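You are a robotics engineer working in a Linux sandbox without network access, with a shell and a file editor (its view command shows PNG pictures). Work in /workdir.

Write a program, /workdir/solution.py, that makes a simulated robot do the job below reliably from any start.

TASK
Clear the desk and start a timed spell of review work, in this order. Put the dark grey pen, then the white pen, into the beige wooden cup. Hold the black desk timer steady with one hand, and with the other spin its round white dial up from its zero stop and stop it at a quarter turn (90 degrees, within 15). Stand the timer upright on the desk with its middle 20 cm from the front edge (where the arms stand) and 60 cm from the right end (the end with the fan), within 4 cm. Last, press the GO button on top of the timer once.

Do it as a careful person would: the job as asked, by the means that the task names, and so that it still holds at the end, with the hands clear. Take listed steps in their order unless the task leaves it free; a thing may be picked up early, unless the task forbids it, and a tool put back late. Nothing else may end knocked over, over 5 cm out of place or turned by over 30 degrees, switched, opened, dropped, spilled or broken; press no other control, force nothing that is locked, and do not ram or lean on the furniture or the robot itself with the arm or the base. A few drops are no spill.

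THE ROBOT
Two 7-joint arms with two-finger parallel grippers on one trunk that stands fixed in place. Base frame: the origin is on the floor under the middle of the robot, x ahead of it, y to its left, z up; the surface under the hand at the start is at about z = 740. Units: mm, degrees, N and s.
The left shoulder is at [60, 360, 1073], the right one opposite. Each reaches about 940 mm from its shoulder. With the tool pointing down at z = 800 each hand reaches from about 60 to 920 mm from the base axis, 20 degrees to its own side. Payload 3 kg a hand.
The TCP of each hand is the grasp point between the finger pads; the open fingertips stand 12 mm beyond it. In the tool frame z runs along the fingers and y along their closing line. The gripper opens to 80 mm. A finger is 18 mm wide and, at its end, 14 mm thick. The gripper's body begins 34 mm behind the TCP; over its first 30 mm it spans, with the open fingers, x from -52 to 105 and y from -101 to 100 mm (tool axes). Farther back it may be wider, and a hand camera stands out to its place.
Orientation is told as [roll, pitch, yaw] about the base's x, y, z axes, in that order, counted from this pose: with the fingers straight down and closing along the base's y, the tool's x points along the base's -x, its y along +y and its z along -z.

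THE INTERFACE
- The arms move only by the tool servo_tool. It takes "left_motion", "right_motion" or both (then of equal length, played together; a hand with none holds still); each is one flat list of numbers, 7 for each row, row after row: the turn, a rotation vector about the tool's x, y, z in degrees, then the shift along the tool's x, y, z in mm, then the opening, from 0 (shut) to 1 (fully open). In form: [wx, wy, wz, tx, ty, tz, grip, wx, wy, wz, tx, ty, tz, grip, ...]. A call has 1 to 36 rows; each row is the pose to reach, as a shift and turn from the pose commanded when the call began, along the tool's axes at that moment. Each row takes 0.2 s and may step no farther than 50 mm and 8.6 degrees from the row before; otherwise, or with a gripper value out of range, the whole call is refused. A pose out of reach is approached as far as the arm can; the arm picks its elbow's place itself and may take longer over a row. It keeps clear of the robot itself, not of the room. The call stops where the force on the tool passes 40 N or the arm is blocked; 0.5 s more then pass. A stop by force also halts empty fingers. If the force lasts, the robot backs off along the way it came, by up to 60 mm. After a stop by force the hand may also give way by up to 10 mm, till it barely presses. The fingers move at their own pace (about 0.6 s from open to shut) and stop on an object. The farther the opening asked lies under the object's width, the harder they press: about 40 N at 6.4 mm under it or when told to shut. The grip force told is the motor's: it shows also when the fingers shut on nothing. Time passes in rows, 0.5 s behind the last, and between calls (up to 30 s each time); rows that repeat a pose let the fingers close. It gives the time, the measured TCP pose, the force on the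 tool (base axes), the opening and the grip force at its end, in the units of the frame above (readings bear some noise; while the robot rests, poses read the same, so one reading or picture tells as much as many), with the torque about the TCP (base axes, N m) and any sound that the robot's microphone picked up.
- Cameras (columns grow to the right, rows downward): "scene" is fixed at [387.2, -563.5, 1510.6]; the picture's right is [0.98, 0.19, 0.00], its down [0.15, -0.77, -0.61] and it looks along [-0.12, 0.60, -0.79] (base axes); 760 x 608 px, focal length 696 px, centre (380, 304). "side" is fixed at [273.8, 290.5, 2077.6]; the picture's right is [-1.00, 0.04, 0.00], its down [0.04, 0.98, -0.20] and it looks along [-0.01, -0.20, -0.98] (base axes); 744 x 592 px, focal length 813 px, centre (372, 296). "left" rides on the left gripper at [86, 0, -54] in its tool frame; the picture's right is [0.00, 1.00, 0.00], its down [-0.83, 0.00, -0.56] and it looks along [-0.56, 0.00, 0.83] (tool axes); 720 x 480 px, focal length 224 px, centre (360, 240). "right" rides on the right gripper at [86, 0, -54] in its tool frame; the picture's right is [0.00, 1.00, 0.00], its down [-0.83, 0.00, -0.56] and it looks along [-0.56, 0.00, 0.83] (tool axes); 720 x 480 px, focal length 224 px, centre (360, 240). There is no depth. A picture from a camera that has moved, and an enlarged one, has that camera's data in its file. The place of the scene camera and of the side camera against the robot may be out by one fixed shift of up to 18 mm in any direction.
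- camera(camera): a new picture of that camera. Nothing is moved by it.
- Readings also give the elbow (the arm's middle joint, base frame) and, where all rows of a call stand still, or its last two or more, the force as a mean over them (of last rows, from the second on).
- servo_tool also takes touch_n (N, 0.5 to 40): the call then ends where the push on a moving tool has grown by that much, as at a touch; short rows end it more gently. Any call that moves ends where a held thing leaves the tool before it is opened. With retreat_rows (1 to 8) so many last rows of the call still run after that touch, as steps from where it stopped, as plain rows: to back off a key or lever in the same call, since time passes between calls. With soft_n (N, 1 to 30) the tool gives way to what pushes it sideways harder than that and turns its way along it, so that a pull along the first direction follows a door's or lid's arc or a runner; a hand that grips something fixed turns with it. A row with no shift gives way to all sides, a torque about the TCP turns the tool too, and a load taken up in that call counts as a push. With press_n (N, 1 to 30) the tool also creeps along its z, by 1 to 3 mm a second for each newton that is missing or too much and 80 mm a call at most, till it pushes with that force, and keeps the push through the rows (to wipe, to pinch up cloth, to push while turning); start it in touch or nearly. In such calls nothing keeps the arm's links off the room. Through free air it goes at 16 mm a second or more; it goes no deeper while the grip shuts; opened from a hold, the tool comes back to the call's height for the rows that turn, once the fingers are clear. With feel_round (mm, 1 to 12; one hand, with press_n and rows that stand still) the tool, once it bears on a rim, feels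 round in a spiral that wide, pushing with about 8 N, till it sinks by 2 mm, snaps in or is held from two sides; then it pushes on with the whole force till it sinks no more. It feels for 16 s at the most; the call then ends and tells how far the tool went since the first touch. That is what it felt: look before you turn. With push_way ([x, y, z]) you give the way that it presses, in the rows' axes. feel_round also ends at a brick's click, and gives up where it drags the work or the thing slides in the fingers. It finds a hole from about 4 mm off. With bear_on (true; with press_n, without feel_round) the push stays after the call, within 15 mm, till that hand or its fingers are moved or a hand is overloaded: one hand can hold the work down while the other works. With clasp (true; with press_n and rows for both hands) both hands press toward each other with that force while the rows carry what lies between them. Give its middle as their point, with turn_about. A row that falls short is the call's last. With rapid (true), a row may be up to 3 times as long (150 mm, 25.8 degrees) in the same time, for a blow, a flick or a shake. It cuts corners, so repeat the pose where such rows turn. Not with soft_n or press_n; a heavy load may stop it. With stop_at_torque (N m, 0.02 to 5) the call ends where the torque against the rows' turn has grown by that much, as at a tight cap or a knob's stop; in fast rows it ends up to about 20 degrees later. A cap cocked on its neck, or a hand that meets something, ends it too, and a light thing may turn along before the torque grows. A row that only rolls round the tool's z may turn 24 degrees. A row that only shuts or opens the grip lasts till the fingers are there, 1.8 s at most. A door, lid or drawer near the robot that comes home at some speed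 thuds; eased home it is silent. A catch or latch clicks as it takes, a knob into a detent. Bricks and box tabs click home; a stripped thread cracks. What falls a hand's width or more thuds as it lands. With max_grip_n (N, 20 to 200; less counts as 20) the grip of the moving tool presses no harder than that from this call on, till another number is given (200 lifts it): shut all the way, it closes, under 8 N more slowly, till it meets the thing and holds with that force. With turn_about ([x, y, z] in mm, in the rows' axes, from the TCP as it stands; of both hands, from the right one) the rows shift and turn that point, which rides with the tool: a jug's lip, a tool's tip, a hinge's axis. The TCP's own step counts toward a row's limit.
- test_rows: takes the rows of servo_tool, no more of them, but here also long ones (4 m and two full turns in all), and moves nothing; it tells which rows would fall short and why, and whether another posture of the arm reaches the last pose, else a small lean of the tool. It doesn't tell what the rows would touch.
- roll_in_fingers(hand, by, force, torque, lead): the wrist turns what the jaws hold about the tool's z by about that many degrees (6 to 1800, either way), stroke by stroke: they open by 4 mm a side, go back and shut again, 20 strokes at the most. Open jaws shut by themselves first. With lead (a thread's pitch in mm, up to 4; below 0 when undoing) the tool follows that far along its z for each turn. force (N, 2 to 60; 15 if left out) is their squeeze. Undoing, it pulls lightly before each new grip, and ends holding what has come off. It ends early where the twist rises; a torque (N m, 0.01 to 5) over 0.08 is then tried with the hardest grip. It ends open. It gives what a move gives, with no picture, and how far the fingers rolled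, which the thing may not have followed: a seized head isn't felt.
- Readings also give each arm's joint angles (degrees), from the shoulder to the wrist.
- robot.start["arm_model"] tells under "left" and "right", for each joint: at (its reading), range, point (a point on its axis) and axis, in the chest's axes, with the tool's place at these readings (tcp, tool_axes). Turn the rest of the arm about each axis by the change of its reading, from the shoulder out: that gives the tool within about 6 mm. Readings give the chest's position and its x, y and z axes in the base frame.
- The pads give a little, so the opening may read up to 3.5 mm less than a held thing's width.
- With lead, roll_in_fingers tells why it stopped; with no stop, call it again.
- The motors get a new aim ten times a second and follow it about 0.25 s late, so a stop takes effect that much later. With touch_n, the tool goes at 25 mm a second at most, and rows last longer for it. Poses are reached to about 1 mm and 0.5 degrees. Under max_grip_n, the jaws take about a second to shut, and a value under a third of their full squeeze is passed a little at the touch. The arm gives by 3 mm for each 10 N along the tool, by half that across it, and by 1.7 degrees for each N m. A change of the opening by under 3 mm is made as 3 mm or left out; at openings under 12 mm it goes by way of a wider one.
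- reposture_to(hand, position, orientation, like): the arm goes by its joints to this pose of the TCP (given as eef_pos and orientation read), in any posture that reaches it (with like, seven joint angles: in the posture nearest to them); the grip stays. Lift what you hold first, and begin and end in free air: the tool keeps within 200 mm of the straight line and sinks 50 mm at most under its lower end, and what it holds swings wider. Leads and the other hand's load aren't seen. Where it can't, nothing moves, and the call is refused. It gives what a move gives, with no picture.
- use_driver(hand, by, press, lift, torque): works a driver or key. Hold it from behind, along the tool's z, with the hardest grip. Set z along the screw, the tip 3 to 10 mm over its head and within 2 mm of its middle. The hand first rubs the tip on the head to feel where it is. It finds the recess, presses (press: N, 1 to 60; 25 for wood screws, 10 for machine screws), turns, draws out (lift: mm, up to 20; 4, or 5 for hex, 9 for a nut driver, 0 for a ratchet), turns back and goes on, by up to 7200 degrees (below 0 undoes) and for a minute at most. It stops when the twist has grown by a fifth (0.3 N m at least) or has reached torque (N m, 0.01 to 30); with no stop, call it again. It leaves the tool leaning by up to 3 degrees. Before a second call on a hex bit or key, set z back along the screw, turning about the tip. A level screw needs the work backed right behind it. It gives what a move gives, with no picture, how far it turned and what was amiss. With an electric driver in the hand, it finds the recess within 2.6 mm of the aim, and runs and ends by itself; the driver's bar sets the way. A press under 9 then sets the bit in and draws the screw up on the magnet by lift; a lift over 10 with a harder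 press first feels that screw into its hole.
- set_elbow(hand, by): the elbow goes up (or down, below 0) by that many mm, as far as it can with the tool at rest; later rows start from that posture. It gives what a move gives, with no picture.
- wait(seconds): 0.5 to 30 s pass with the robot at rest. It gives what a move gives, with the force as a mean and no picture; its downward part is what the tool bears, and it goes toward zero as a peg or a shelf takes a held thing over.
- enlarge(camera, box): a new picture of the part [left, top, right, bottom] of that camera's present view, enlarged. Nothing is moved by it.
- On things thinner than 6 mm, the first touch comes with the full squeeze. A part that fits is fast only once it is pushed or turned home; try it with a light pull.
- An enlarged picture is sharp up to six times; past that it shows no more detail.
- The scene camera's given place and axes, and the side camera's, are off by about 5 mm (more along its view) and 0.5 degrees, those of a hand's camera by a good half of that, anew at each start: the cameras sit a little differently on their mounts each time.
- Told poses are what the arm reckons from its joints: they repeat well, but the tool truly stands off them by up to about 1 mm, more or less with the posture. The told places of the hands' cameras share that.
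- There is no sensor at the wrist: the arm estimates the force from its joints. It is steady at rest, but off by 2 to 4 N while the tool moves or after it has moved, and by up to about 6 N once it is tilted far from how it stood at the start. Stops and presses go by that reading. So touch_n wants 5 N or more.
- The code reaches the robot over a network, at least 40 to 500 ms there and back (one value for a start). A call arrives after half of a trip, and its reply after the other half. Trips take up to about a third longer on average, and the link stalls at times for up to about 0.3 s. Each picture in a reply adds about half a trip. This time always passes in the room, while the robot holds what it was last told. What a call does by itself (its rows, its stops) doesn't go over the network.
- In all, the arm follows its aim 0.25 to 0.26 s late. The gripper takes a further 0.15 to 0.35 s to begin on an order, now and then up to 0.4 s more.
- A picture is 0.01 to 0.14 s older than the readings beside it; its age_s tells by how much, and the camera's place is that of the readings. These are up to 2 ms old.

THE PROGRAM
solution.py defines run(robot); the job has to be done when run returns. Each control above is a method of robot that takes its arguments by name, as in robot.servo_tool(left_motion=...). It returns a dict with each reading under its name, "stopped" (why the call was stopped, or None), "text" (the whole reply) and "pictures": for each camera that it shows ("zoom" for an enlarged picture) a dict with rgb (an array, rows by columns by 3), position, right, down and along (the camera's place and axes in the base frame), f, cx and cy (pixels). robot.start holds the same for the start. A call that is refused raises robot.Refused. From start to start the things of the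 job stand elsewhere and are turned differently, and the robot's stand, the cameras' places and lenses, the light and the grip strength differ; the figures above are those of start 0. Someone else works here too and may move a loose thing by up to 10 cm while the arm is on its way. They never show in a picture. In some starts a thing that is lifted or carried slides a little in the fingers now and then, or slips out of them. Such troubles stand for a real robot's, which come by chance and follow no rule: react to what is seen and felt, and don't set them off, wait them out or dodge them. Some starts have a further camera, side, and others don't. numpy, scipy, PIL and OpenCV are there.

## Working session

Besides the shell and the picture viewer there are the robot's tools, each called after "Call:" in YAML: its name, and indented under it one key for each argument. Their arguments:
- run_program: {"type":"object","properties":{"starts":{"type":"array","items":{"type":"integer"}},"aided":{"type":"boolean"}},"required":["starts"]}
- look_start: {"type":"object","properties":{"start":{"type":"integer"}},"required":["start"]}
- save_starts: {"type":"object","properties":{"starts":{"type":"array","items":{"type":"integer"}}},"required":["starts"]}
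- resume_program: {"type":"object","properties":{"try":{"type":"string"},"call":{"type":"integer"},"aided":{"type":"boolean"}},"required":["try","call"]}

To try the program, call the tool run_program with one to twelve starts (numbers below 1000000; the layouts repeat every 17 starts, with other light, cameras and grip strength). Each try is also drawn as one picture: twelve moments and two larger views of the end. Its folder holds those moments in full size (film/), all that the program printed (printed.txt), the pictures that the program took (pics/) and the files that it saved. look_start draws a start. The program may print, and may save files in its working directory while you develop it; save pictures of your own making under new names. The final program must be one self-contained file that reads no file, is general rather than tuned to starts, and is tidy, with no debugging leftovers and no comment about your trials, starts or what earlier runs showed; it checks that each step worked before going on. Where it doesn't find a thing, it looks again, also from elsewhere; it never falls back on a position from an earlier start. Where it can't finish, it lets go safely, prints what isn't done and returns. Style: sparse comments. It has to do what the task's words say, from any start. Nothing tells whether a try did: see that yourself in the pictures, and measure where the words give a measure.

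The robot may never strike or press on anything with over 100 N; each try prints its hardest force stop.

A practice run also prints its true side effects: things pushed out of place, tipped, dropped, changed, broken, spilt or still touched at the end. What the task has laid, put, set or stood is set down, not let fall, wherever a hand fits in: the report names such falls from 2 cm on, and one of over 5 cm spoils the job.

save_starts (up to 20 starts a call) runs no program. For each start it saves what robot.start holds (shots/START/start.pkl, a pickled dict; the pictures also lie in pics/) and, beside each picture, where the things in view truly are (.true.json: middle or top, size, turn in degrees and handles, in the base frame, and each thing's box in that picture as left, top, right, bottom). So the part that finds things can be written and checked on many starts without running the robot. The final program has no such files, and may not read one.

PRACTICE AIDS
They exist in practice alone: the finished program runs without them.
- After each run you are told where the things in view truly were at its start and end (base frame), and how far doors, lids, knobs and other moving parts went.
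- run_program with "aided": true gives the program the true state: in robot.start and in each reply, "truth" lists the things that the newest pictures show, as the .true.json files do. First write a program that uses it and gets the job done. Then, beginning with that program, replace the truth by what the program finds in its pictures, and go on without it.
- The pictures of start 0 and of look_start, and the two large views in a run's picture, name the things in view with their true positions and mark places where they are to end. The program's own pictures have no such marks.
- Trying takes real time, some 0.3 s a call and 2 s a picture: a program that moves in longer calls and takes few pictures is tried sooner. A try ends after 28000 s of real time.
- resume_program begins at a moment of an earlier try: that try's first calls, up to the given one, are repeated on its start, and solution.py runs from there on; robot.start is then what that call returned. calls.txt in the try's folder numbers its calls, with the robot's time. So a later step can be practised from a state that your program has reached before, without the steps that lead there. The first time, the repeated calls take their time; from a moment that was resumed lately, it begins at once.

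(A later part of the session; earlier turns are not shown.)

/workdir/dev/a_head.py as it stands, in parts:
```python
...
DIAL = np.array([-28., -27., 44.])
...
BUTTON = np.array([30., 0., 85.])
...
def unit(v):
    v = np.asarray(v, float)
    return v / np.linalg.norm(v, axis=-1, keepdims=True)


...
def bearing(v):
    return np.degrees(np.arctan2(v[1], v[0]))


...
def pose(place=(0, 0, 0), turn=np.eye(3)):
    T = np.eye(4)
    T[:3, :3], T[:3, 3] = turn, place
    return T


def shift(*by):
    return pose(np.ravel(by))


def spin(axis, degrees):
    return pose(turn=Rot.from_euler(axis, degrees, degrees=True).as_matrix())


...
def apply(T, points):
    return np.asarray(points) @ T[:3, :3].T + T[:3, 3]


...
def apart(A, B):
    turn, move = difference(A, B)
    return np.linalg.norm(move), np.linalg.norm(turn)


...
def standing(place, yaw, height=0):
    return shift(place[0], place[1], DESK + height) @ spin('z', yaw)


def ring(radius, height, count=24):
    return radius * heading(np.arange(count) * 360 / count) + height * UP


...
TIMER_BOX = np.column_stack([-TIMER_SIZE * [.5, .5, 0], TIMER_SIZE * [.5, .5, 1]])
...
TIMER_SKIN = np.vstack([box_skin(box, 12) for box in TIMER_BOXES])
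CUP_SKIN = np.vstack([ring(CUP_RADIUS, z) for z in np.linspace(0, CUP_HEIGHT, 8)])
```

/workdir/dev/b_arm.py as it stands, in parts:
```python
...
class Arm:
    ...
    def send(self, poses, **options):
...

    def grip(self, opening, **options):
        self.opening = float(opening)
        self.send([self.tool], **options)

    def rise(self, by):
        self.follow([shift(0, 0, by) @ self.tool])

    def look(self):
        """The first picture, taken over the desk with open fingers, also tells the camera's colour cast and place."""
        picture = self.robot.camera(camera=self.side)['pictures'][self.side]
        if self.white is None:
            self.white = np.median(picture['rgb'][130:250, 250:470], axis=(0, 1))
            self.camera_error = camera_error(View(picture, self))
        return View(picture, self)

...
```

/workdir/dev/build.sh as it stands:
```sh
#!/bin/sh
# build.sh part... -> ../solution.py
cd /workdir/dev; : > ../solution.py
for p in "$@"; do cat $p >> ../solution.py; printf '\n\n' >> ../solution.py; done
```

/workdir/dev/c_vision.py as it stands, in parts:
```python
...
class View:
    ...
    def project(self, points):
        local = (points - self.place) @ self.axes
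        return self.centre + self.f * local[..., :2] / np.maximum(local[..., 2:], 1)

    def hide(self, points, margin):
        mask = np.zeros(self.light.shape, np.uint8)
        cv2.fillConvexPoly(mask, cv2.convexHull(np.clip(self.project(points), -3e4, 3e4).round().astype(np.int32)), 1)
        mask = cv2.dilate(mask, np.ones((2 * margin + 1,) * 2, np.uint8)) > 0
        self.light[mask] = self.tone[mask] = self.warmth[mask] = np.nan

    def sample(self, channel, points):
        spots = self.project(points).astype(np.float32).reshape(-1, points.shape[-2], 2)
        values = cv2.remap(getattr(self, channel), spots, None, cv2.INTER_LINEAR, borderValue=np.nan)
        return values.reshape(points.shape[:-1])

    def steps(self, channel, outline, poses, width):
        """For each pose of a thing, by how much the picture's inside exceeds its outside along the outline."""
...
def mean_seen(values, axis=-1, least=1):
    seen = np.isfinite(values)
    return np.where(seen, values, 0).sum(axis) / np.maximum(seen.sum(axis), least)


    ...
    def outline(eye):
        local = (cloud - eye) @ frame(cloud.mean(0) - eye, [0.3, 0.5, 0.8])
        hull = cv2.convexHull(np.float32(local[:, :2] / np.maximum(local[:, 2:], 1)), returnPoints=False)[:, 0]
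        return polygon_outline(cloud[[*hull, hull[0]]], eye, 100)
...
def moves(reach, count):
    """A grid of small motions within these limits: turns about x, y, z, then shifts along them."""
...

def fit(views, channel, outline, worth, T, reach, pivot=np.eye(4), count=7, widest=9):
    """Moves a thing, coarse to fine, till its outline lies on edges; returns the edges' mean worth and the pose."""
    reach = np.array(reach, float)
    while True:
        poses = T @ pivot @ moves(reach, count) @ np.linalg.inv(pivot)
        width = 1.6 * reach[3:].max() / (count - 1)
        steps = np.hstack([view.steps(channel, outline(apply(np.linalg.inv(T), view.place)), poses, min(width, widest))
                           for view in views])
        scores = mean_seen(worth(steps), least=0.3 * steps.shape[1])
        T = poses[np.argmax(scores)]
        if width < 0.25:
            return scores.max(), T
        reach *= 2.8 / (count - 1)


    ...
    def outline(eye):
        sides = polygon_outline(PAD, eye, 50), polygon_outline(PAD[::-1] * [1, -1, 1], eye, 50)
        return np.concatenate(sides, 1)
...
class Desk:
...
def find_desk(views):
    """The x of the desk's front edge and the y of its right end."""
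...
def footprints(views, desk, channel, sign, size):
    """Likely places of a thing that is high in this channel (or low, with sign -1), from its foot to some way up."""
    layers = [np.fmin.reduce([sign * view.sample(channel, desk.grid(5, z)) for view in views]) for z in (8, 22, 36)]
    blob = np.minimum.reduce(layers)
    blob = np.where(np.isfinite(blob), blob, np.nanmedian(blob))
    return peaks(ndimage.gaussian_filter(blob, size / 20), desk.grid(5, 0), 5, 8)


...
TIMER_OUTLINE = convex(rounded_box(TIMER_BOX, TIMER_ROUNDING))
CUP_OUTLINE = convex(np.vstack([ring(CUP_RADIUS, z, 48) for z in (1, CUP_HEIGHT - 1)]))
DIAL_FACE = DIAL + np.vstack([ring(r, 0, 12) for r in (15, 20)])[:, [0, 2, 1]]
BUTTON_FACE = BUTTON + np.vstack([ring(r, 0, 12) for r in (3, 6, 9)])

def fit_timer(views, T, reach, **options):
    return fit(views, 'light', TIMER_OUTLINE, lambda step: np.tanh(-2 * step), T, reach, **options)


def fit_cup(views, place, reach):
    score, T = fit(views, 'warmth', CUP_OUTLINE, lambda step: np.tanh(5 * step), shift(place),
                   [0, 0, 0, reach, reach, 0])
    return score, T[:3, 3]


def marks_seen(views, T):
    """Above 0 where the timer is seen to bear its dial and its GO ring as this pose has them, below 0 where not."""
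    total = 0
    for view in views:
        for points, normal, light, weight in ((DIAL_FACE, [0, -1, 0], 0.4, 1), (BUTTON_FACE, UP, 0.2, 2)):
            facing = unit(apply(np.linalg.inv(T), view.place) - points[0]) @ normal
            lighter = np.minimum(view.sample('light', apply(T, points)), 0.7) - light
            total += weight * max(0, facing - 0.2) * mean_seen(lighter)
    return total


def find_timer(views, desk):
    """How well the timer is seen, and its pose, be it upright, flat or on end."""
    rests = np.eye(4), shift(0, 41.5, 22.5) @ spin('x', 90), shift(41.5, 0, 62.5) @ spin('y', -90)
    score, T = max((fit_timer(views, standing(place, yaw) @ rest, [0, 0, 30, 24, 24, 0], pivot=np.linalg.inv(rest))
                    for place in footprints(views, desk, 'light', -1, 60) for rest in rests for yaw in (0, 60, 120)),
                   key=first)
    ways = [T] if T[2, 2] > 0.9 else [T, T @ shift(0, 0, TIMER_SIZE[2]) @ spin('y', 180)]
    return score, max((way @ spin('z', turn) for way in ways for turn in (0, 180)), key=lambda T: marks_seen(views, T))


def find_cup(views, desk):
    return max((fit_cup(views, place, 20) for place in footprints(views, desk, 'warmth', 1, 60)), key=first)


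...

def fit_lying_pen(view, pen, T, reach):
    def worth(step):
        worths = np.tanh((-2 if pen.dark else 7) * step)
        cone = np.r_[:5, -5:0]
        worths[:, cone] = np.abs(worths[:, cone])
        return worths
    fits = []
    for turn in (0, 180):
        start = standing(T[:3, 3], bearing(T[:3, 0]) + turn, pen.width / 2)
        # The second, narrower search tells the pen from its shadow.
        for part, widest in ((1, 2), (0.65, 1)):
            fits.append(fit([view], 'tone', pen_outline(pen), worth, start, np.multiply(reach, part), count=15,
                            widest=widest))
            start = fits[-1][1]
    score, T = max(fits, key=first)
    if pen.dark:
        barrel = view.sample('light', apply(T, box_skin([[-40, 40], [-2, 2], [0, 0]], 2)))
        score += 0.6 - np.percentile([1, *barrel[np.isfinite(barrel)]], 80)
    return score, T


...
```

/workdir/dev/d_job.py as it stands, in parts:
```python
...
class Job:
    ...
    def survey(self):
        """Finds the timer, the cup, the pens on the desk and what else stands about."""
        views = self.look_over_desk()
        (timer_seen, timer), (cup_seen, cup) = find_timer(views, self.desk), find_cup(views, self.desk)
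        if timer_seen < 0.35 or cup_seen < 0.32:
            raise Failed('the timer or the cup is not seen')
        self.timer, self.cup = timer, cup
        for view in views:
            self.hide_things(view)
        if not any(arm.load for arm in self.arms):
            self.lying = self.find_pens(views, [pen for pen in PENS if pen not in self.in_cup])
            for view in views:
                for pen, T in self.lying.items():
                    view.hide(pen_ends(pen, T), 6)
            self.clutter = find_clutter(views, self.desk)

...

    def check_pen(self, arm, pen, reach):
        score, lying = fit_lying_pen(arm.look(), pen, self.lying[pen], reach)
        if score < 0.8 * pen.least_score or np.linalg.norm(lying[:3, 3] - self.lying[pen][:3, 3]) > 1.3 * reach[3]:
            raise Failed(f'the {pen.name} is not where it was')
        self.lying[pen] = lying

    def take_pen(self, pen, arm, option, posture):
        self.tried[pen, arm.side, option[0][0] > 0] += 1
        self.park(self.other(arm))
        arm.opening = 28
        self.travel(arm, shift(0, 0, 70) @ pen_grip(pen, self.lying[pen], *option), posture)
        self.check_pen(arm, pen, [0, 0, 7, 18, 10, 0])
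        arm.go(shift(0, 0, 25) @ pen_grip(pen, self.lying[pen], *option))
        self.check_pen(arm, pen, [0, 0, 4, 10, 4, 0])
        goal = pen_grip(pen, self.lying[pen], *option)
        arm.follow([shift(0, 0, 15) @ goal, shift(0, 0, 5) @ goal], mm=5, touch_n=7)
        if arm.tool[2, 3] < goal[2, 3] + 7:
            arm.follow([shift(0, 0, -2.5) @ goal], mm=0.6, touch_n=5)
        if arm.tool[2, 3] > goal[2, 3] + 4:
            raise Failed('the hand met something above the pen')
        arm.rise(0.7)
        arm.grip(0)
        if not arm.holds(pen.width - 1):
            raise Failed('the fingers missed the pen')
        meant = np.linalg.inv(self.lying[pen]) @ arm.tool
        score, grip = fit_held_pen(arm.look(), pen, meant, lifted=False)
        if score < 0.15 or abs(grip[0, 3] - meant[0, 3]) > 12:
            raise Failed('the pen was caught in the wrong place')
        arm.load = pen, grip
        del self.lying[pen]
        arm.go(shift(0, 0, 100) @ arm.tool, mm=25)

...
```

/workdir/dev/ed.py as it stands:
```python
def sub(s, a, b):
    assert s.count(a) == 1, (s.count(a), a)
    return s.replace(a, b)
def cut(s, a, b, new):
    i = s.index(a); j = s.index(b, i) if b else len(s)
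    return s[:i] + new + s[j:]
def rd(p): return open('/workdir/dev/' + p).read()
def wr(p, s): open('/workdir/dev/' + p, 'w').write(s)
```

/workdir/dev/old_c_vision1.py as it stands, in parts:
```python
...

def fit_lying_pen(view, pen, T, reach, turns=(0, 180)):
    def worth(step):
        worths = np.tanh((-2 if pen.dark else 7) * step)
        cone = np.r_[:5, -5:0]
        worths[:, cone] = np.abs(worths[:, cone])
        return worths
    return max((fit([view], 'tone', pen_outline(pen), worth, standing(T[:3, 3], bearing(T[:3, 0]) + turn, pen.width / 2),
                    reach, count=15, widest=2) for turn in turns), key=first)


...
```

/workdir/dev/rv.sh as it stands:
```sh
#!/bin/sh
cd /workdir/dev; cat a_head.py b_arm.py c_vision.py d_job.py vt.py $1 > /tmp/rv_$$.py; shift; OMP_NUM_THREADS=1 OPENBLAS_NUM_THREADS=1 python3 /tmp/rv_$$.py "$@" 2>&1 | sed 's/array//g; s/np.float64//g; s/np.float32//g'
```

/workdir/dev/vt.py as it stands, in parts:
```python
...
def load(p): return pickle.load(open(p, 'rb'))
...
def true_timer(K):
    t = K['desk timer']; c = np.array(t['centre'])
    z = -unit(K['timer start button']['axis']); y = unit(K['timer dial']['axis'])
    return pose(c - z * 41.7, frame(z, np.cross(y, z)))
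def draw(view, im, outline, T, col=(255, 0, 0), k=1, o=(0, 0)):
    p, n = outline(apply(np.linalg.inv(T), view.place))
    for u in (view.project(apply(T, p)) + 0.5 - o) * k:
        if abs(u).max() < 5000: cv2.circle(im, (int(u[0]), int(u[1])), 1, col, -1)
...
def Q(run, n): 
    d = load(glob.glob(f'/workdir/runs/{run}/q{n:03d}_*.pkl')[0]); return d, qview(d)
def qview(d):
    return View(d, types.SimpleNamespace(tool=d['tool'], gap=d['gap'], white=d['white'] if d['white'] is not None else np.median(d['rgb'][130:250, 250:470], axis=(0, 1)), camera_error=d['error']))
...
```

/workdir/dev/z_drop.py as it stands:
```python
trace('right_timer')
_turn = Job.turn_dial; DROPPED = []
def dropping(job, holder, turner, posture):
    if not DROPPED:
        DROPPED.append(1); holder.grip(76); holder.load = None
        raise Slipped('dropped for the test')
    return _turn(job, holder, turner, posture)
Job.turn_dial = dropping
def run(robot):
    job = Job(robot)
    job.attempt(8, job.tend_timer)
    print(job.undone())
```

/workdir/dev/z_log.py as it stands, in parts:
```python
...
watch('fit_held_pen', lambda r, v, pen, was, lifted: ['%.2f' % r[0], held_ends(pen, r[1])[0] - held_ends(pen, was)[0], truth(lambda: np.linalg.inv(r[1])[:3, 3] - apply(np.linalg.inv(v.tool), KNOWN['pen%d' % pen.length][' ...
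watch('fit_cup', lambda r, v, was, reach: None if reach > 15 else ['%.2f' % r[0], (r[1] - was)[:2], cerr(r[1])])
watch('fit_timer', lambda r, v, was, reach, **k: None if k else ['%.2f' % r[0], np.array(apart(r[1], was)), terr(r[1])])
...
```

```bash
cd /workdir/dev; python3 - <<'E'
from ed import *
s=rd('c_vision.py')
s=sub(s,"def fit_lying_pen(view, pen, T, reach):","def fit_lying_pen(view, pen, T, reach, turns=(0, 180)):")
s=sub(s,"""    for turn in (0, 180):
        start = standing""","""    for turn in turns:
        start = standing""")
wr('c_vision.py',s)
s=rd('d_job.py')
s=sub(s,"""    def check_pen(self, arm, pen, reach):
        score, lying = fit_lying_pen(arm.look(), pen, self.lying[pen], reach)""","""    def check_pen(self, arm, pen, reach, turns):
        score, lying = fit_lying_pen(arm.look(), pen, self.lying[pen], reach, turns)""")
s=sub(s,"self.check_pen(arm, pen, [0, 0, 7, 18, 10, 0])","self.check_pen(arm, pen, [0, 0, 7, 18, 10, 0], (0, 180))")
s=sub(s,"self.check_pen(arm, pen, [0, 0, 4, 10, 4, 0])","self.check_pen(arm, pen, [0, 0, 4, 10, 4, 0], (0,))")
s=sub(s,"""        arm.rise(0.7)
        arm.grip(0)
""","""        arm.rise(1.3)
        if arm.grip(0):
            # The fingertips have caught on the desk.
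            arm.rise(0.8)
            arm.grip(0)
""")
wr('d_job.py',s)
s=rd('b_arm.py')
s=sub(s,"""    def grip(self, opening, **options):
        self.opening = float(opening)
        self.send([self.tool], **options)
""","""    def grip(self, opening):
        \"\"\"Sets the fingers' opening, and returns why they were stopped, or None.\"\"\"
        self.opening = float(opening)
        return self.send([self.tool])['stopped']
""")
wr('b_arm.py',s)
E
grep -n "\.grip(" d_job.py z_drop.py | grep "=" ; cat > v45.py <<'E'
out=[];chk=[]
for run in sorted({os.path.dirname(f) for f in glob.glob('/workdir/runs/*/q*_look_over_desk.pkl')}):
    fs=sorted(glob.glob(run+'/q*_look_over_desk.pkl'))
    for a,b in zip(fs[::2],fs[1::2]):
        da,db=load(a),load(b)
        try: T=true_timer(db['truth'])
        except KeyError: continue
        if T[2,2]<0.98: continue
        vs=[qview(da),qview(db)]
        s,T=fit_timer(vs,standing(T[:3,3],bearing(T[:3,0])),[0,0,5,8,8,0])
        out.append((marks_seen(vs,T)-marks_seen(vs,T@spin('z',180)),a[14:-19],s,T[:2,3].round(),round(bearing(T[:3,0]))))
    for f in sorted(glob.glob(run+'/q*_check_timer.pkl')):
        d=load(f); T=true_timer(d['truth']); v=qview(d)
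        if T[2,2]<0.98 or np.linalg.norm(T[:2,3]-d['tool'][:2,3])>200: continue
        s,T=fit_timer([v],standing(T[:3,3],bearing(T[:3,0])),[0,0,5,8,8,0])
        chk.append((marks_seen([v],T)-marks_seen([v],T@spin('z',180)),f[14:-16],s,(d['tool'][:3,3]-T[:3,3]).round()))
for o in (out,chk):
    o.sort(key=first); print(len(o),np.percentile([x[0] for x in o],[5,10,25,50]).tolist())
    for x in o[:10]: print('  %.2f'%x[0],x[1],'%.2f'%x[2],*x[3:])
E
timeout 550 sh rv.sh v45.py
```

```text
z_drop.py:5:        DROPPED.append(1); holder.grip(76); holder.load = None
319 [0.1389046055575346, 0.18188299252609422, 0.28148738479404734, 0.3864371146587845]
  -0.09 032_start204/q026 0.66 [315.  10.] 78
  -0.09 032_start204/q010 0.66 [316.  10.] 78
  -0.06 032_start204/q039 0.67 [316.  10.] 78
  -0.04 032_start204/q001 0.58 [319.  13.] 79
  0.04 032_start204/q043 0.69 [316.  10.] 78
  0.06 014_start0/q109 0.65 [314.   9.] 78
  0.07 016_start25/q001 0.38 [ 367. -132.] 80
  0.09 014_start0/q062 0.64 [314.   9.] 78
  0.11 014_start0/q123 0.65 [314.   9.] 78
  0.12 024_start111/q026 0.51 [435. 320.] -128
375 [-0.16354016958680387, -0.08759909032650802, -0.03162760364297772, 0.030976877488116426]
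  -0.32 030_start12/q038 0.62 [ 15.  15. 114.]
  -0.27 024_start109/q080 0.52 [ 15.  14. 115.]
  -0.27 021_start105/q072 0.50 [ 14.  14. 114.]
  -0.26 025_start116/q046 0.52 [ 19.   8. 115.]
  -0.26 017_start12/q061 0.62 [ 15.  14. 115.]
  -0.26 021_start103/q064 0.65 [ 27.  28. 114.]
  -0.24 024_start116/q052 0.50 [ 19.   8. 115.]
  -0.24 024_start110/q055 0.57 [ 15.  14. 115.]
  -0.23 024_start108/q046 0.60 [ 15.  14. 115.]
  -0.22 021_start100/q048 0.61 [ 15.  14. 115.]
```

```bash
cd /workdir/dev; cat > v46.py <<'E'
ims=[]
for run,n in (('032_start204',39),('032_start204',40),('032_start204',43),('032_start204',44),('016_start25',1),('016_start25',2),('024_start111',26),('024_start111',27)):
    d,v=Q(run,n); T=true_timer(d['truth']); c=v.project(apply(T,[0,0,41])).astype(int)
    im=np.pad(d['rgb'],((50,50),(50,50),(0,0)))[c[1]:c[1]+100,c[0]:c[0]+100]
    im=cv2.resize(im,(400,400),interpolation=cv2.INTER_CUBIC); im=(255*(im/255)**0.6).astype(np.uint8); ims.append(im)
Image.fromarray(np.vstack([np.hstack(ims[:4]),np.hstack(ims[4:])])).save('/workdir/v/tf.png')
E
sh rv.sh v46.py
```

```text
(no output)
```

View /workdir/v/tf.png

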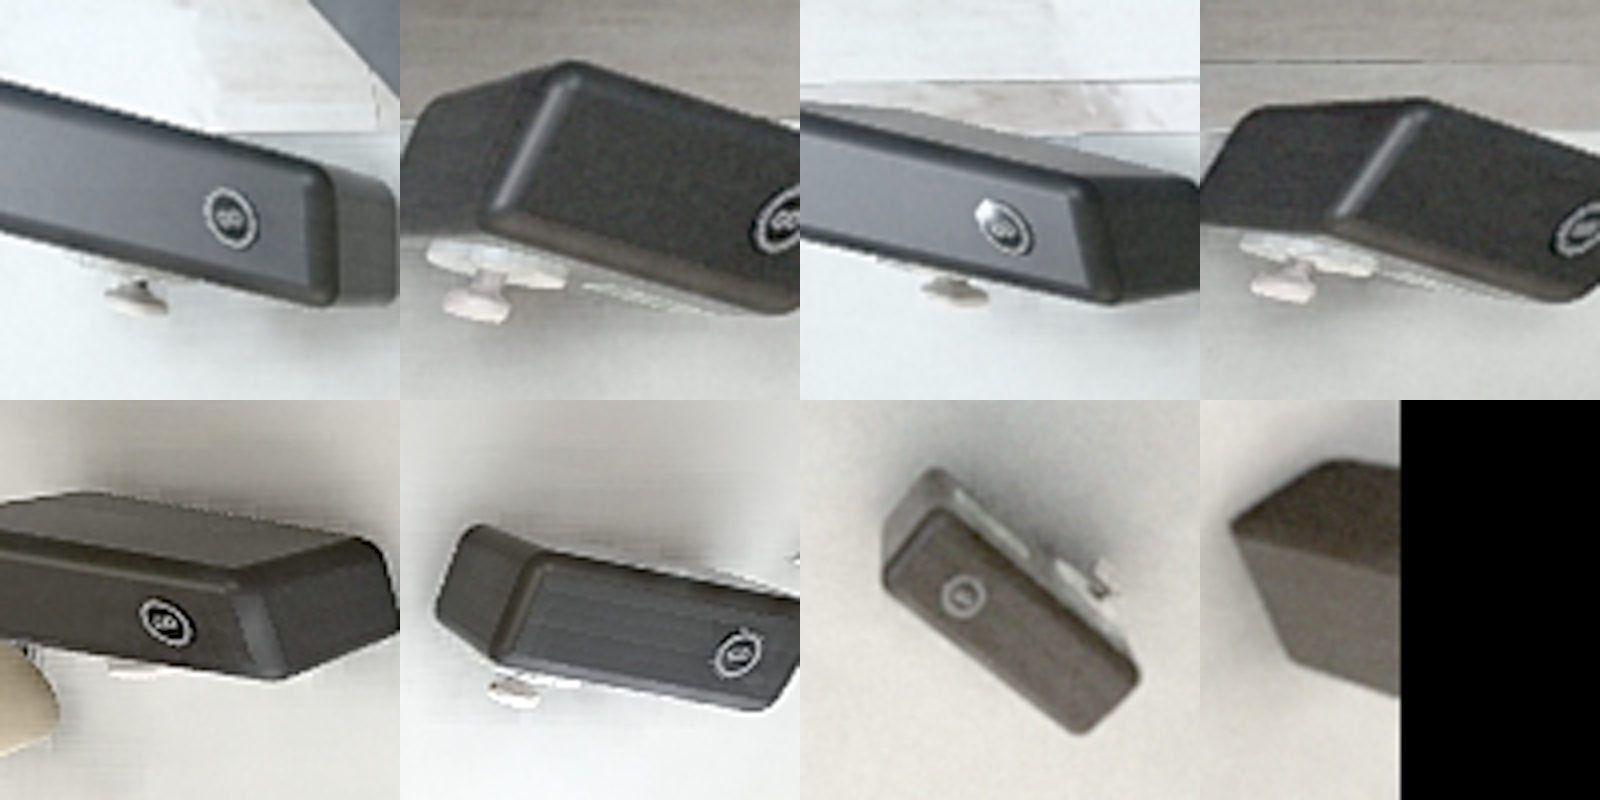

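```bash
cd /workdir/dev; python3 - <<'E'
from ed import *
s=rd('c_vision.py')
s=cut(s,"def marks_seen","def find_timer",'''def marks_seen(views, T):
    """Above 0 where the timer is seen to bear its dial and its GO ring as this pose has them, below 0 where not."""
    total = 0
    for view in views:
        eye = apply(np.linalg.inv(T), view.place)
        dial, button = (np.minimum(view.sample('light', apply(T, face)), 0.7) for face in (DIAL_FACE, BUTTON_FACE))
        total += max(0, -unit(eye - DIAL)[1] - 0.2) * mean_seen(dial - 0.4)
        total += max(0, unit(eye - BUTTON)[2] - 0.2) * 6 * mean_seen(np.abs(np.diff(button)) - 0.03)
    return total


''')
s=sub(s,"BUTTON_FACE = BUTTON + np.vstack([ring(r, 0, 12) for r in (3, 6, 9)])","BUTTON_FACE = BUTTON + ring(1, 0, 16)[:, None] * np.arange(1, 14, 3)[:, None]")
s=sub(s,"""        total += max(0, unit(eye - BUTTON)[2] - 0.2) * 6 * mean_seen(np.abs(np.diff(button)) - 0.03)""","""        total += max(0, unit(eye - BUTTON)[2] - 0.2) * 6 * mean_seen(np.abs(np.diff(button)).ravel() - 0.03)""")
wr('c_vision.py',s)
E
timeout 550 sh rv.sh v45.py
```

```text
319 [0.46563372284204496, 0.4994773964441013, 0.5924621638186116, 0.7657480443516362]
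  0.21 018_start14/q040 0.49 [455. 299.] -61
  0.32 024_start111/q026 0.51 [435. 320.] -128
  0.33 024_start111/q014 0.51 [435. 321.] -128
  0.37 015_start1/q014 0.71 [583.  52.] -63
  0.40 015_start1/q001 0.72 [581.  51.] -63
  0.40 032_start200/q001 0.55 [572.  49.] -107
  0.42 018_start4/q001 0.61 [539. -24.] -107
  0.42 017_start4/q001 0.60 [539. -25.] -107
  0.43 015_start4/q051 0.67 [ 487. -101.] 41
  0.44 024_start107/q018 0.74 [506.  82.] -43
375 [0.26810530974594354, 0.3201837778267108, 0.44999981352379387, 0.9418679505674128]
  -0.00 024_start109/q080 0.52 [ 15.  14. 115.]
  0.03 021_start103/q064 0.65 [ 27.  28. 114.]
  0.03 027_start0/q068 0.53 [ 13. -37. 114.]
  0.05 027_start0/q076 0.61 [  4. -22. 115.]
  0.09 018_start16/q075 0.58 [ 31.  20. 114.]
  0.11 032_start200/q065 0.55 [ 13.  19. 114.]
  0.11 021_start101/q064 0.56 [ 19.  12. 114.]
  0.11 029_start14/q034 0.61 [ -2. -62. 138.]
  0.11 032_start204/q071 0.60 [ 13.  18. 115.]
  0.16 030_start9/q039 0.50 [ 27.  20. 115.]
```

```bash
cd /workdir/dev; cat > v47.py <<'E'
part=int(sys.argv[1]); n=0; flat=0
for run in sorted({os.path.dirname(f) for f in glob.glob('/workdir/runs/*/q*_look_over_desk.pkl')})[part::2]:
    fs=sorted(glob.glob(run+'/q*_look_over_desk.pkl'))
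    for k,(a,b) in enumerate(zip(fs[::2],fs[1::2])):
        da,db=load(a),load(b)
        try: T=true_timer(db['truth'])
        except KeyError: continue
        if T[2,2]>0.98 and k%3: continue
        vs=[qview(da),qview(db)]; desk=find_desk(vs)
        if desk is None: print(a,'no desk'); continue
        s,P=find_timer(vs,desk); d,ang=apart(T,P); n+=1; flat+=T[2,2]<0.98
        if d>9 or ang>8 or s<0.4: print(a[14:-19],'%.2f'%s,round(d),round(ang),T[2,:3].round(1))
print(n,flat)
E
(sh rv.sh v47.py 0 > /tmp/o0 2>&1 &) ; timeout 500 sh rv.sh v47.py 1; sleep 30; cat /tmp/o0
```

```text
016_start25/q001 0.38 9 0 [0. 0. 1.]
/workdir/runs/016_start8/q060_look_over_desk.pkl no desk
/workdir/runs/024_start110/q035_look_over_desk.pkl no desk
024_start116/q001 0.40 6 4 [0. 0. 1.]
/workdir/runs/029_start8/q035_look_over_desk.pkl no desk
63 7
025_start116/q001 0.40 3 0 [0. 0. 1.]
029_start12/q032 0.36 67 89 [ 0. -1. -0.]
76 8
```

```bash
cd /workdir/dev; cat > v48.py <<'E'
(da,va),(db,vb)=Q('029_start12',32),Q('029_start12',33); vs=[va,vb]; desk=find_desk(vs); T=true_timer(db['truth']); s,P=find_timer(vs,desk)
print(T,P,s,sep='\n'); print(fit_timer(vs,T,[0,0,9,15,15,0],pivot=pose(turn=T[:3,:3].T))[0]); print([p[:2] for p in footprints(vs,desk,'light',-1,60)])
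ims=[]
for d,v in((da,va),(db,vb)):
    im=d['rgb'].copy(); draw(v,im,TIMER_OUTLINE,P); draw(v,im,TIMER_OUTLINE,T,(0,255,0)); ims.append(im)
Image.fromarray(np.hstack(ims)).save('/workdir/v/tf.png')
E
sh rv.sh v48.py; grep -A3 "q33 " ../runs/029_start12/log.txt | cut -c1-160 | head
```

```text
[[  0.3   0.   -1.  560.9]
 [  1.    0.    0.3  79.9]
 [  0.   -1.   -0.  762. ]
 [  0.    0.    0.    1. ]]
[[ -0.9  -0.   -0.3 506.6]
 [  0.3  -0.   -0.9 118.6]
 [  0.   -1.    0.  762.5]
 [  0.    0.    0.    1. ]]
0.35694969177246094
0.7665647888183593
[([475.,  73.]), ([ 510., -172.]), ([ 660., -327.]), ([390., 448.]), ([315., 368.])]
131.0 q33 find_timer 0.76 [560.2  79.7 762.5] 73 up -0.0 [-0.  -0.  -0.  -0.4 -0.5  0.6]
131.0 q33 find_cup 0.59 [ 521.8 -167.9] [-0.2  0.1]
131.0 q34 fit_lying_pen 135.0 0.79 [412.5 460.1] -175 [ 0.3 -2.1  0.   0.6]
131.0 q34 fit_lying_pen 122.0 0.44 [411.3 449.4] -175 [-128.2 -472.2    0.    72.9]
131.0 q35 fit_lying_pen 135.0 0.00 [313.7 -33.9] -68 
```

View /workdir/v/tf.png

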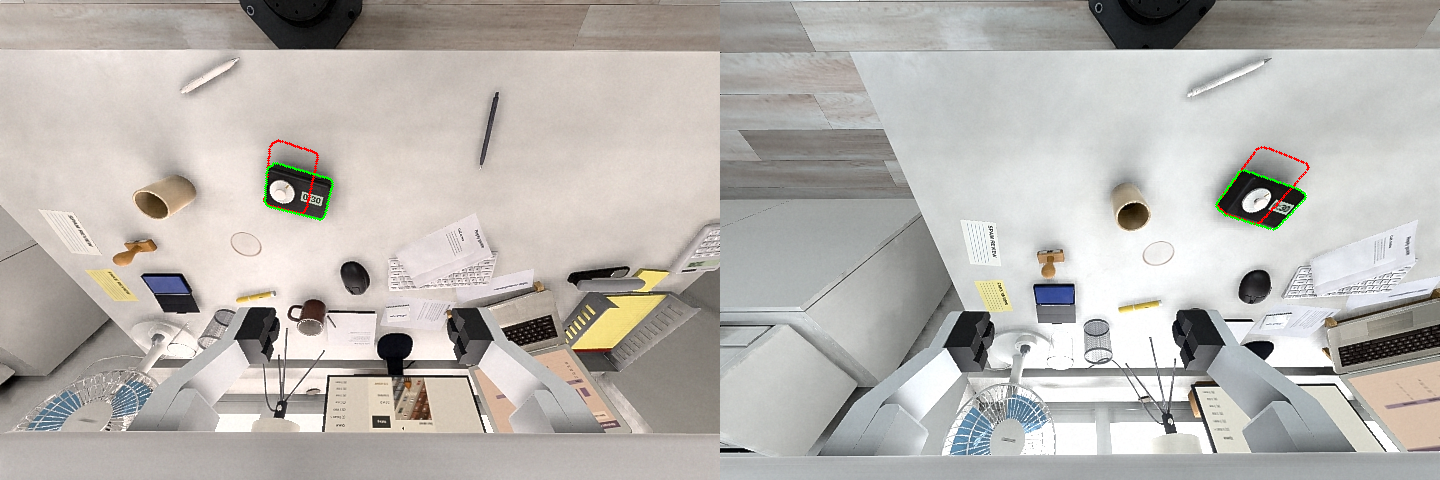

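```bash
cd /workdir/dev; python3 - <<'E'
from ed import *
s=rd('c_vision.py')
s=cut(s,"    score, T = max((fit_timer(views, standing(place, yaw) @ rest","    ways = [T] if",'''    starts = list(product(footprints(views, desk, 'light', -1, 60), rests, (0, 60, 120)))
    fits = []
    for reach in (24, 50):
        fits += [fit_timer(views, standing(place, yaw) @ rest, [0, 0, 30, reach, reach, 0], pivot=np.linalg.inv(rest))
                 for place, rest, yaw in starts]
        score, T = max(fits, key=first)
        if score > 0.45:
            break
''')
wr('c_vision.py',s)
E
cat > v49.py <<'E'
for run,n in (('029_start12',32),('016_start25',1),('024_start116',1),('025_start116',1),('018_start14',40),('024_start111',26)):
    (da,va),(db,vb)=Q(run,n),Q(run,n+1); vs=[va,vb]; desk=find_desk(vs); T=true_timer(db['truth']); t=time.time(); s,P=find_timer(vs,desk)
    t=time.time()-t
    for v in vs: v.hide(apply(T,TIMER_SKIN),4)
    s2,P2=find_timer(vs,desk)
    print(run,'%.2f'%s,np.round(apart(T,P)),'%.1fs'%t,'without timer %.2f'%s2,P2[:3,3])
E
sh rv.sh v49.py
```

```text
029_start12 0.76 [1. 0.] 3.1s without timer 0.29 [269.4 317.7 740. ]
016_start25 0.38 [9. 0.] 3.1s without timer 0.31 [ 408.1 -729.9  762.5]
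024_start116 0.40 [226.  26.] 2.8s without timer 0.40 [214.7 262.6 740. ]
025_start116 0.40 [3. 0.] 2.8s without timer 0.29 [215.3 293.  740. ]
018_start14 0.49 [4. 0.] 1.3s without timer 0.27 [ 637.5 -617.2  740. ]
024_start111 0.51 [3. 0.] 1.2s without timer 0.24 [ 594.8 -667.   740. ]
```

```bash
cd /workdir/dev; python3 - <<'E'
from ed import *
s=rd('c_vision.py')
s=sub(s,"""        score, T = max(fits, key=first)
        if score > 0.45:""","""        score, T = max(fits, key=lambda found: found[0] - (apply(found[1], TIMER_BOX.mean(1))[0] < desk.front + 10))
        if score > 0.45:""")
wr('c_vision.py',s)
E
cat >> v49.py <<'E'
ims=[]
for run,n in (('016_start25',1),('024_start116',1)):
    row=[]
    for k in (0,1):
        d,v=Q(run,n+k); im=d['rgb'].copy(); draw(v,im,TIMER_OUTLINE,true_timer(d['truth']),(0,255,0)); row.append(im[:300])
    ims.append(np.hstack(row))
Image.fromarray(np.vstack(ims)).save('/workdir/v/tf.png')
E
sh rv.sh v49.py
```

```text
029_start12 0.76 [1. 0.] 2.8s without timer 0.24 [404.5 474.7 740. ]
016_start25 0.38 [9. 0.] 2.9s without timer 0.31 [ 408.1 -729.9  762.5]
024_start116 0.40 [6. 4.] 2.9s without timer 0.24 [452.7 425.4 740. ]
025_start116 0.40 [3. 0.] 2.8s without timer 0.24 [452.3 425.8 740. ]
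018_start14 0.49 [4. 0.] 1.3s without timer 0.27 [ 637.5 -617.2  740. ]
024_start111 0.51 [3. 0.] 1.3s without timer 0.24 [ 594.8 -667.   740. ]
```

View /workdir/v/tf.png

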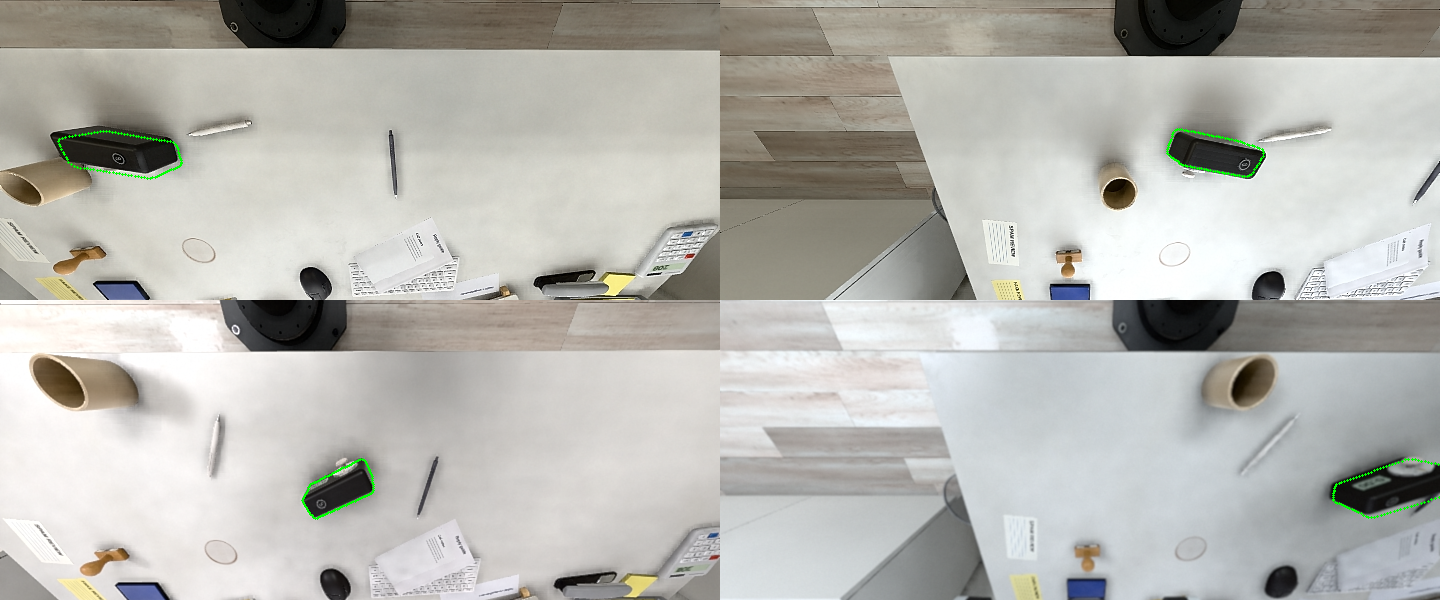

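```bash
cd /workdir/dev; cat > v50.py <<'E'
part=int(sys.argv[1]); out=[]
def sc(vs,ch,outline,k,T):
    r=[]
    for w in (0,3.5,5,7):
        st=np.hstack([v.steps(ch,outline(apply(np.linalg.inv(T),v.place)),T[None],w) for v in vs]); r.append(mean_seen(np.tanh(k*st),least=0.3*st.shape[1])[0])
    return r
for run in sorted({os.path.dirname(f) for f in glob.glob('/workdir/runs/*/q*_look_over_desk.pkl')})[part::2]:
    fs=sorted(glob.glob(run+'/q*_look_over_desk.pkl')); pairs=list(zip(fs[::2],fs[1::2])); desk=None
    if run[14:17] in ('027','028','029','030'): continue
    for a,b in (pairs[0],pairs[-1]):
        da,db=load(a),load(b); vs=[qview(da),qview(db)]; desk=desk or find_desk(vs)
        if desk is None: continue
        s,P=find_timer(vs,desk); c,C=find_cup(vs,desk)
        row=[a[14:-19],sc(vs,'light',TIMER_OUTLINE,-2,P),sc(vs,'warmth',CUP_OUTLINE,5,shift(C))]
        for v in vs: v.hide(apply(P,TIMER_SKIN),6); v.hide(C+CUP_SKIN,6)
        s,P=find_timer(vs,desk); c,C=find_cup(vs,desk)
        out.append(row+[sc(vs,'light',TIMER_OUTLINE,-2,P),sc(vs,'warmth',CUP_OUTLINE,5,shift(C))])
pickle.dump(out,open('/tmp/v50_%d.pkl'%part,'wb'))
E
rm -f /tmp/v50_*; (sh rv.sh v50.py 0 > /tmp/o0 2>&1 &) ; timeout 500 sh rv.sh v50.py 1; for i in $(seq 14); do [ -f /tmp/v50_0.pkl ] && break; sleep 5; done; cat /tmp/o0; python3 - <<'E'
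import pickle,numpy as np
np.set_printoptions(precision=2, suppress=True, linewidth=170)
R=pickle.load(open('/tmp/v50_0.pkl','rb'))+pickle.load(open('/tmp/v50_1.pkl','rb')); print(len(R))
for name,i in (('timer',1),('cup',2)):
    p=np.sort([r[i] for r in R],0); n=np.sort([r[i+2] for r in R],0)
    for k in range(4): print(name,k,'pos',p[:5,k],'neg',n[-5:,k])
    print([r[0] for r in sorted(R,key=lambda r:r[i][0])[:4]])
E
```

```text
86
timer 0 pos [0.38 0.39 0.4  0.49 0.5 ] neg [0.32 0.33 0.33 0.34 0.35]
timer 1 pos [0.4  0.44 0.47 0.49 0.55] neg [0.33 0.34 0.34 0.34 0.35]
timer 2 pos [0.46 0.48 0.48 0.52 0.56] neg [0.33 0.33 0.33 0.34 0.38]
timer 3 pos [0.51 0.54 0.57 0.59 0.62] neg [0.35 0.35 0.37 0.37 0.41]
['016_start25/q001', '024_start116/q001', '025_start116/q001', '015_start6/q001']
cup 0 pos [0.4  0.41 0.42 0.43 0.44] neg [0.29 0.29 0.3  0.31 0.32]
cup 1 pos [0.49 0.5  0.53 0.54 0.56] neg [0.31 0.31 0.32 0.34 0.35]
cup 2 pos [0.58 0.59 0.61 0.65 0.65] neg [0.36 0.36 0.36 0.38 0.41]
cup 3 pos [0.65 0.66 0.67 0.71 0.72] neg [0.42 0.42 0.43 0.45 0.46]
['021_start100/q049', '021_start100/q001', '018_start14/q061', '016_start7/q053']
```

```bash
cd /workdir/dev; python3 - <<'E'
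from ed import *
s=rd('c_vision.py')
s=cut(s,"def fit(views","PAD = ",'''def fit(views, channel, outline, worth, T, reach, pivot=np.eye(4), count=7, widest=9, leeway=0):
    """Moves a thing, coarse to fine, till its outline lies on edges; returns the edges' mean worth and the pose."""
    def scores(poses, width):
        steps = np.hstack([view.steps(channel, outline(apply(np.linalg.inv(T), view.place)), poses, width)
                           for view in views])
        return mean_seen(worth(steps), least=0.3 * steps.shape[1])

    reach = np.array(reach, float)
    while True:
        poses = T @ pivot @ moves(reach, count) @ np.linalg.inv(pivot)
        width = 1.6 * reach[3:].max() / (count - 1)
        T = poses[np.argmax(scores(poses, min(width, widest)))]
        if width < 0.25:
            return scores(T[None], leeway)[0], T
        reach *= 2.8 / (count - 1)


''')
s=sub(s,"""def fit_cup(views, place, reach):
    score, T = fit(views, 'warmth', CUP_OUTLINE, lambda step: np.tanh(5 * step), shift(place),
                   [0, 0, 0, reach, reach, 0])""","""def fit_cup(views, place, reach, **options):
    score, T = fit(views, 'warmth', CUP_OUTLINE, lambda step: np.tanh(5 * step), shift(place),
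                   [0, 0, 0, reach, reach, 0], **options)""")
s=sub(s,"""        fits += [fit_timer(views, standing(place, yaw) @ rest, [0, 0, 30, reach, reach, 0], pivot=np.linalg.inv(rest))
                 for place, rest, yaw in starts]""","""        fits += [fit_timer(views, standing(place, yaw) @ rest, [0, 0, 30, reach, reach, 0], pivot=np.linalg.inv(rest),
                           leeway=5) for place, rest, yaw in starts]""")
s=sub(s,"if score > 0.45:","if score > 0.55:")
s=sub(s,"fit_cup(views, place, 20) for place","fit_cup(views, place, 20, leeway=5) for place")
wr('c_vision.py',s)
s=rd('d_job.py')
s=sub(s,"timer_seen < 0.35 or cup_seen < 0.32","timer_seen < 0.38 or cup_seen < 0.43")
wr('d_job.py',s)
s=rd('z_log.py')
s=sub(s,"lambda r, v, was, reach: None if reach > 15","lambda r, v, was, reach, **k: None if reach > 15")
wr('z_log.py',s)
E
cat > v47.py <<'E'
part=int(sys.argv[1]); n=0; flat=0; S=[]
for run in sorted({os.path.dirname(f) for f in glob.glob('/workdir/runs/*/q*_look_over_desk.pkl')})[part::2]:
    fs=sorted(glob.glob(run+'/q*_look_over_desk.pkl')); desk=None
    for k,(a,b) in enumerate(zip(fs[::2],fs[1::2])):
        da,db=load(a),load(b)
        try: T=true_timer(db['truth'])
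        except KeyError: continue
        if T[2,2]>0.98 and k%2: continue
        vs=[qview(da),qview(db)]; desk=desk or find_desk(vs)
        if desk is None: print(a,'no desk'); continue
        s,P=find_timer(vs,desk); d,ang=apart(T,P); n+=1; flat+=T[2,2]<0.98
        c,C=find_cup(vs,desk); e=np.linalg.norm((C-db['truth']['wooden pen cup']['centre'])[:2])
        if d>9 or ang>6 or s<0.5 or c<0.6 or e>7: print(a[14:-19],'%.2f'%s,round(d),round(ang),T[2,:3].round(1),'cup %.2f %.0f'%(c,e))
print(n,flat)
E
(sh rv.sh v47.py 0 > /tmp/o0 2>&1 &) ; timeout 500 sh rv.sh v47.py 1; sleep 40; cat /tmp/o0
```

```text
016_start25/q001 0.46 9 0 [0. 0. 1.] cup 0.61 10
016_start8/q001 0.74 6 1 [0. 0. 1.] cup 0.74 7
021_start103/q001 0.75 6 1 [0. 0. 1.] cup 0.80 8
024_start110/q001 0.56 6 0 [0. 0. 1.] cup 0.74 7
024_start116/q001 0.53 6 4 [0. 0. 1.] cup 0.79 7
88 7
015_start6/q001 0.48 4 1 [0. 0. 1.] cup 0.69 8
016_start7/q032 0.76 3 0 [0. 0. 1.] cup 0.60 6
016_start7/q053 0.74 3 0 [0. 0. 1.] cup 0.59 7
021_start100/q028 0.80 2 0 [0. 0. 1.] cup 0.60 6
021_start100/q049 0.77 2 0 [0. 0. 1.] cup 0.58 6
101 8
```

```bash
cd /workdir/dev; sh build.sh a_head.py b_arm.py c_vision.py d_job.py z_log.py; awk 'length>120 {print FILENAME": "FNR}' a_head.py b_arm.py c_vision.py d_job.py; python3 -c "import ast;ast.parse(open('../solution.py').read())"
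```

```text
(no output)
```

Call:
run_program:
  starts: [204]
  aided: true

```text
start 204: the program ran to its end; ended at 352 s after 198 calls; force stops 0; side effects: none; picture: runs/037_start204/film.png
truly, at the start (base frame, mm): pen middle [450.0, 327.0, 744.0], turned 147.0 degrees; wooden pen cup middle [432.0, -277.0, 782.0], turned 150.0 degrees; pen middle [446.0, -96.0, 745.0], turned 91.0 degrees; desk timer middle [316.0, 10.0, 782.0], turned 78.0 degrees; timer dial middle [338.0, -23.0, 784.0], turned to 0.0 degrees (shut 0.0, open 300.0); desk front strip top [420.0, 250.0, 740.0], turned -90.0 degrees; timer start button middle [322.0, 39.0, 823.0], slid to -0.0 (shut 0.0, open 2.0); right arrow key middle [724.0, 260.0, 746.0], slid to -0.0 (shut 0.0, open 1.0); right shift key middle [743.0, 261.0, 747.0], slid to -0.0 (shut 0.0, open 1.0); up arrow key middle [741.0, 283.0, 747.0], slid to -0.0 (shut 0.0, open 1.0); note sheet middle [702.0, 369.0, 749.0], its own corners [[685.0, 261.0, 743.0], [803.0, 326.0, 752.0], [719.0, 477.0, 752.0], [602.0, 411.0, 741.0]], 100% lying open; enter key middle [762.0, 268.0, 748.0], slid to -0.0 (shut 0.0, open 1.0); rubber stamp middle [670.0, -380.0, 779.0], turned -85.0 degrees; quote key middle [759.0, 294.0, 748.0], slid to -0.0 (shut 0.0, open 1.0); booklet middle [693.0, 382.0, 747.0], its own corners [[689.0, 256.0, 743.0], [696.0, 260.0, 745.0], [584.0, 438.0, 740.0], [578.0, 434.0, 740.0]], 52% lying open; computer mouse middle [775.0, 156.0, 758.0], turned -77.0 degrees
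truly, at the end (base frame, mm): pen middle [422.0, -289.0, 810.0], turned 51.0 degrees; wooden pen cup middle [432.0, -277.0, 782.0], turned 150.0 degrees; pen middle [416.0, -279.0, 805.0], turned 59.0 degrees; desk timer middle [493.0, -49.0, 782.0], turned 40.0 degrees; timer dial middle [490.0, -89.0, 784.0], turned to 87.8 degrees (shut 0.0, open 300.0); desk front strip top [420.0, 250.0, 740.0], turned -90.0 degrees; timer start button middle [516.0, -30.0, 823.0], slid to -0.0 (shut 0.0, open 2.0)
truly, parts that move: timer dial turns from 0 (shut) to 300 (open) degrees: 0 at the start, 0 to 87.9 on the way, 87.8 at the end; timer start button slides from 0 (shut) to 2 (open) mm: -0 at the start, -0 to 1.4 on the way, -0 at the end; right arrow key slides from 0 (shut) to 1 (open) mm: -0 at the start, -0 to -0 on the way, -0 at the end; right shift key slides from 0 (shut) to 1 (open) mm: -0 at the start, -0 to -0 on the way, -0 at the end; up arrow key slides from 0 (shut) to 1 (open) mm: -0 at the start, -0 to -0 on the way, -0 at the end; enter key slides from 0 (shut) to 1 (open) mm: -0 at the start, -0 to -0 on the way, -0 at the end; quote key slides from 0 (shut) to 1 (open) mm: -0 at the start, -0 to -0 on the way, -0 at the end; left mouse button slides from 0 (shut) to 1 (open) mm: -0 at the start, -0 to -0 on the way, -0 at the end
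Setback: it slipped out of the fingers.
Done.
```

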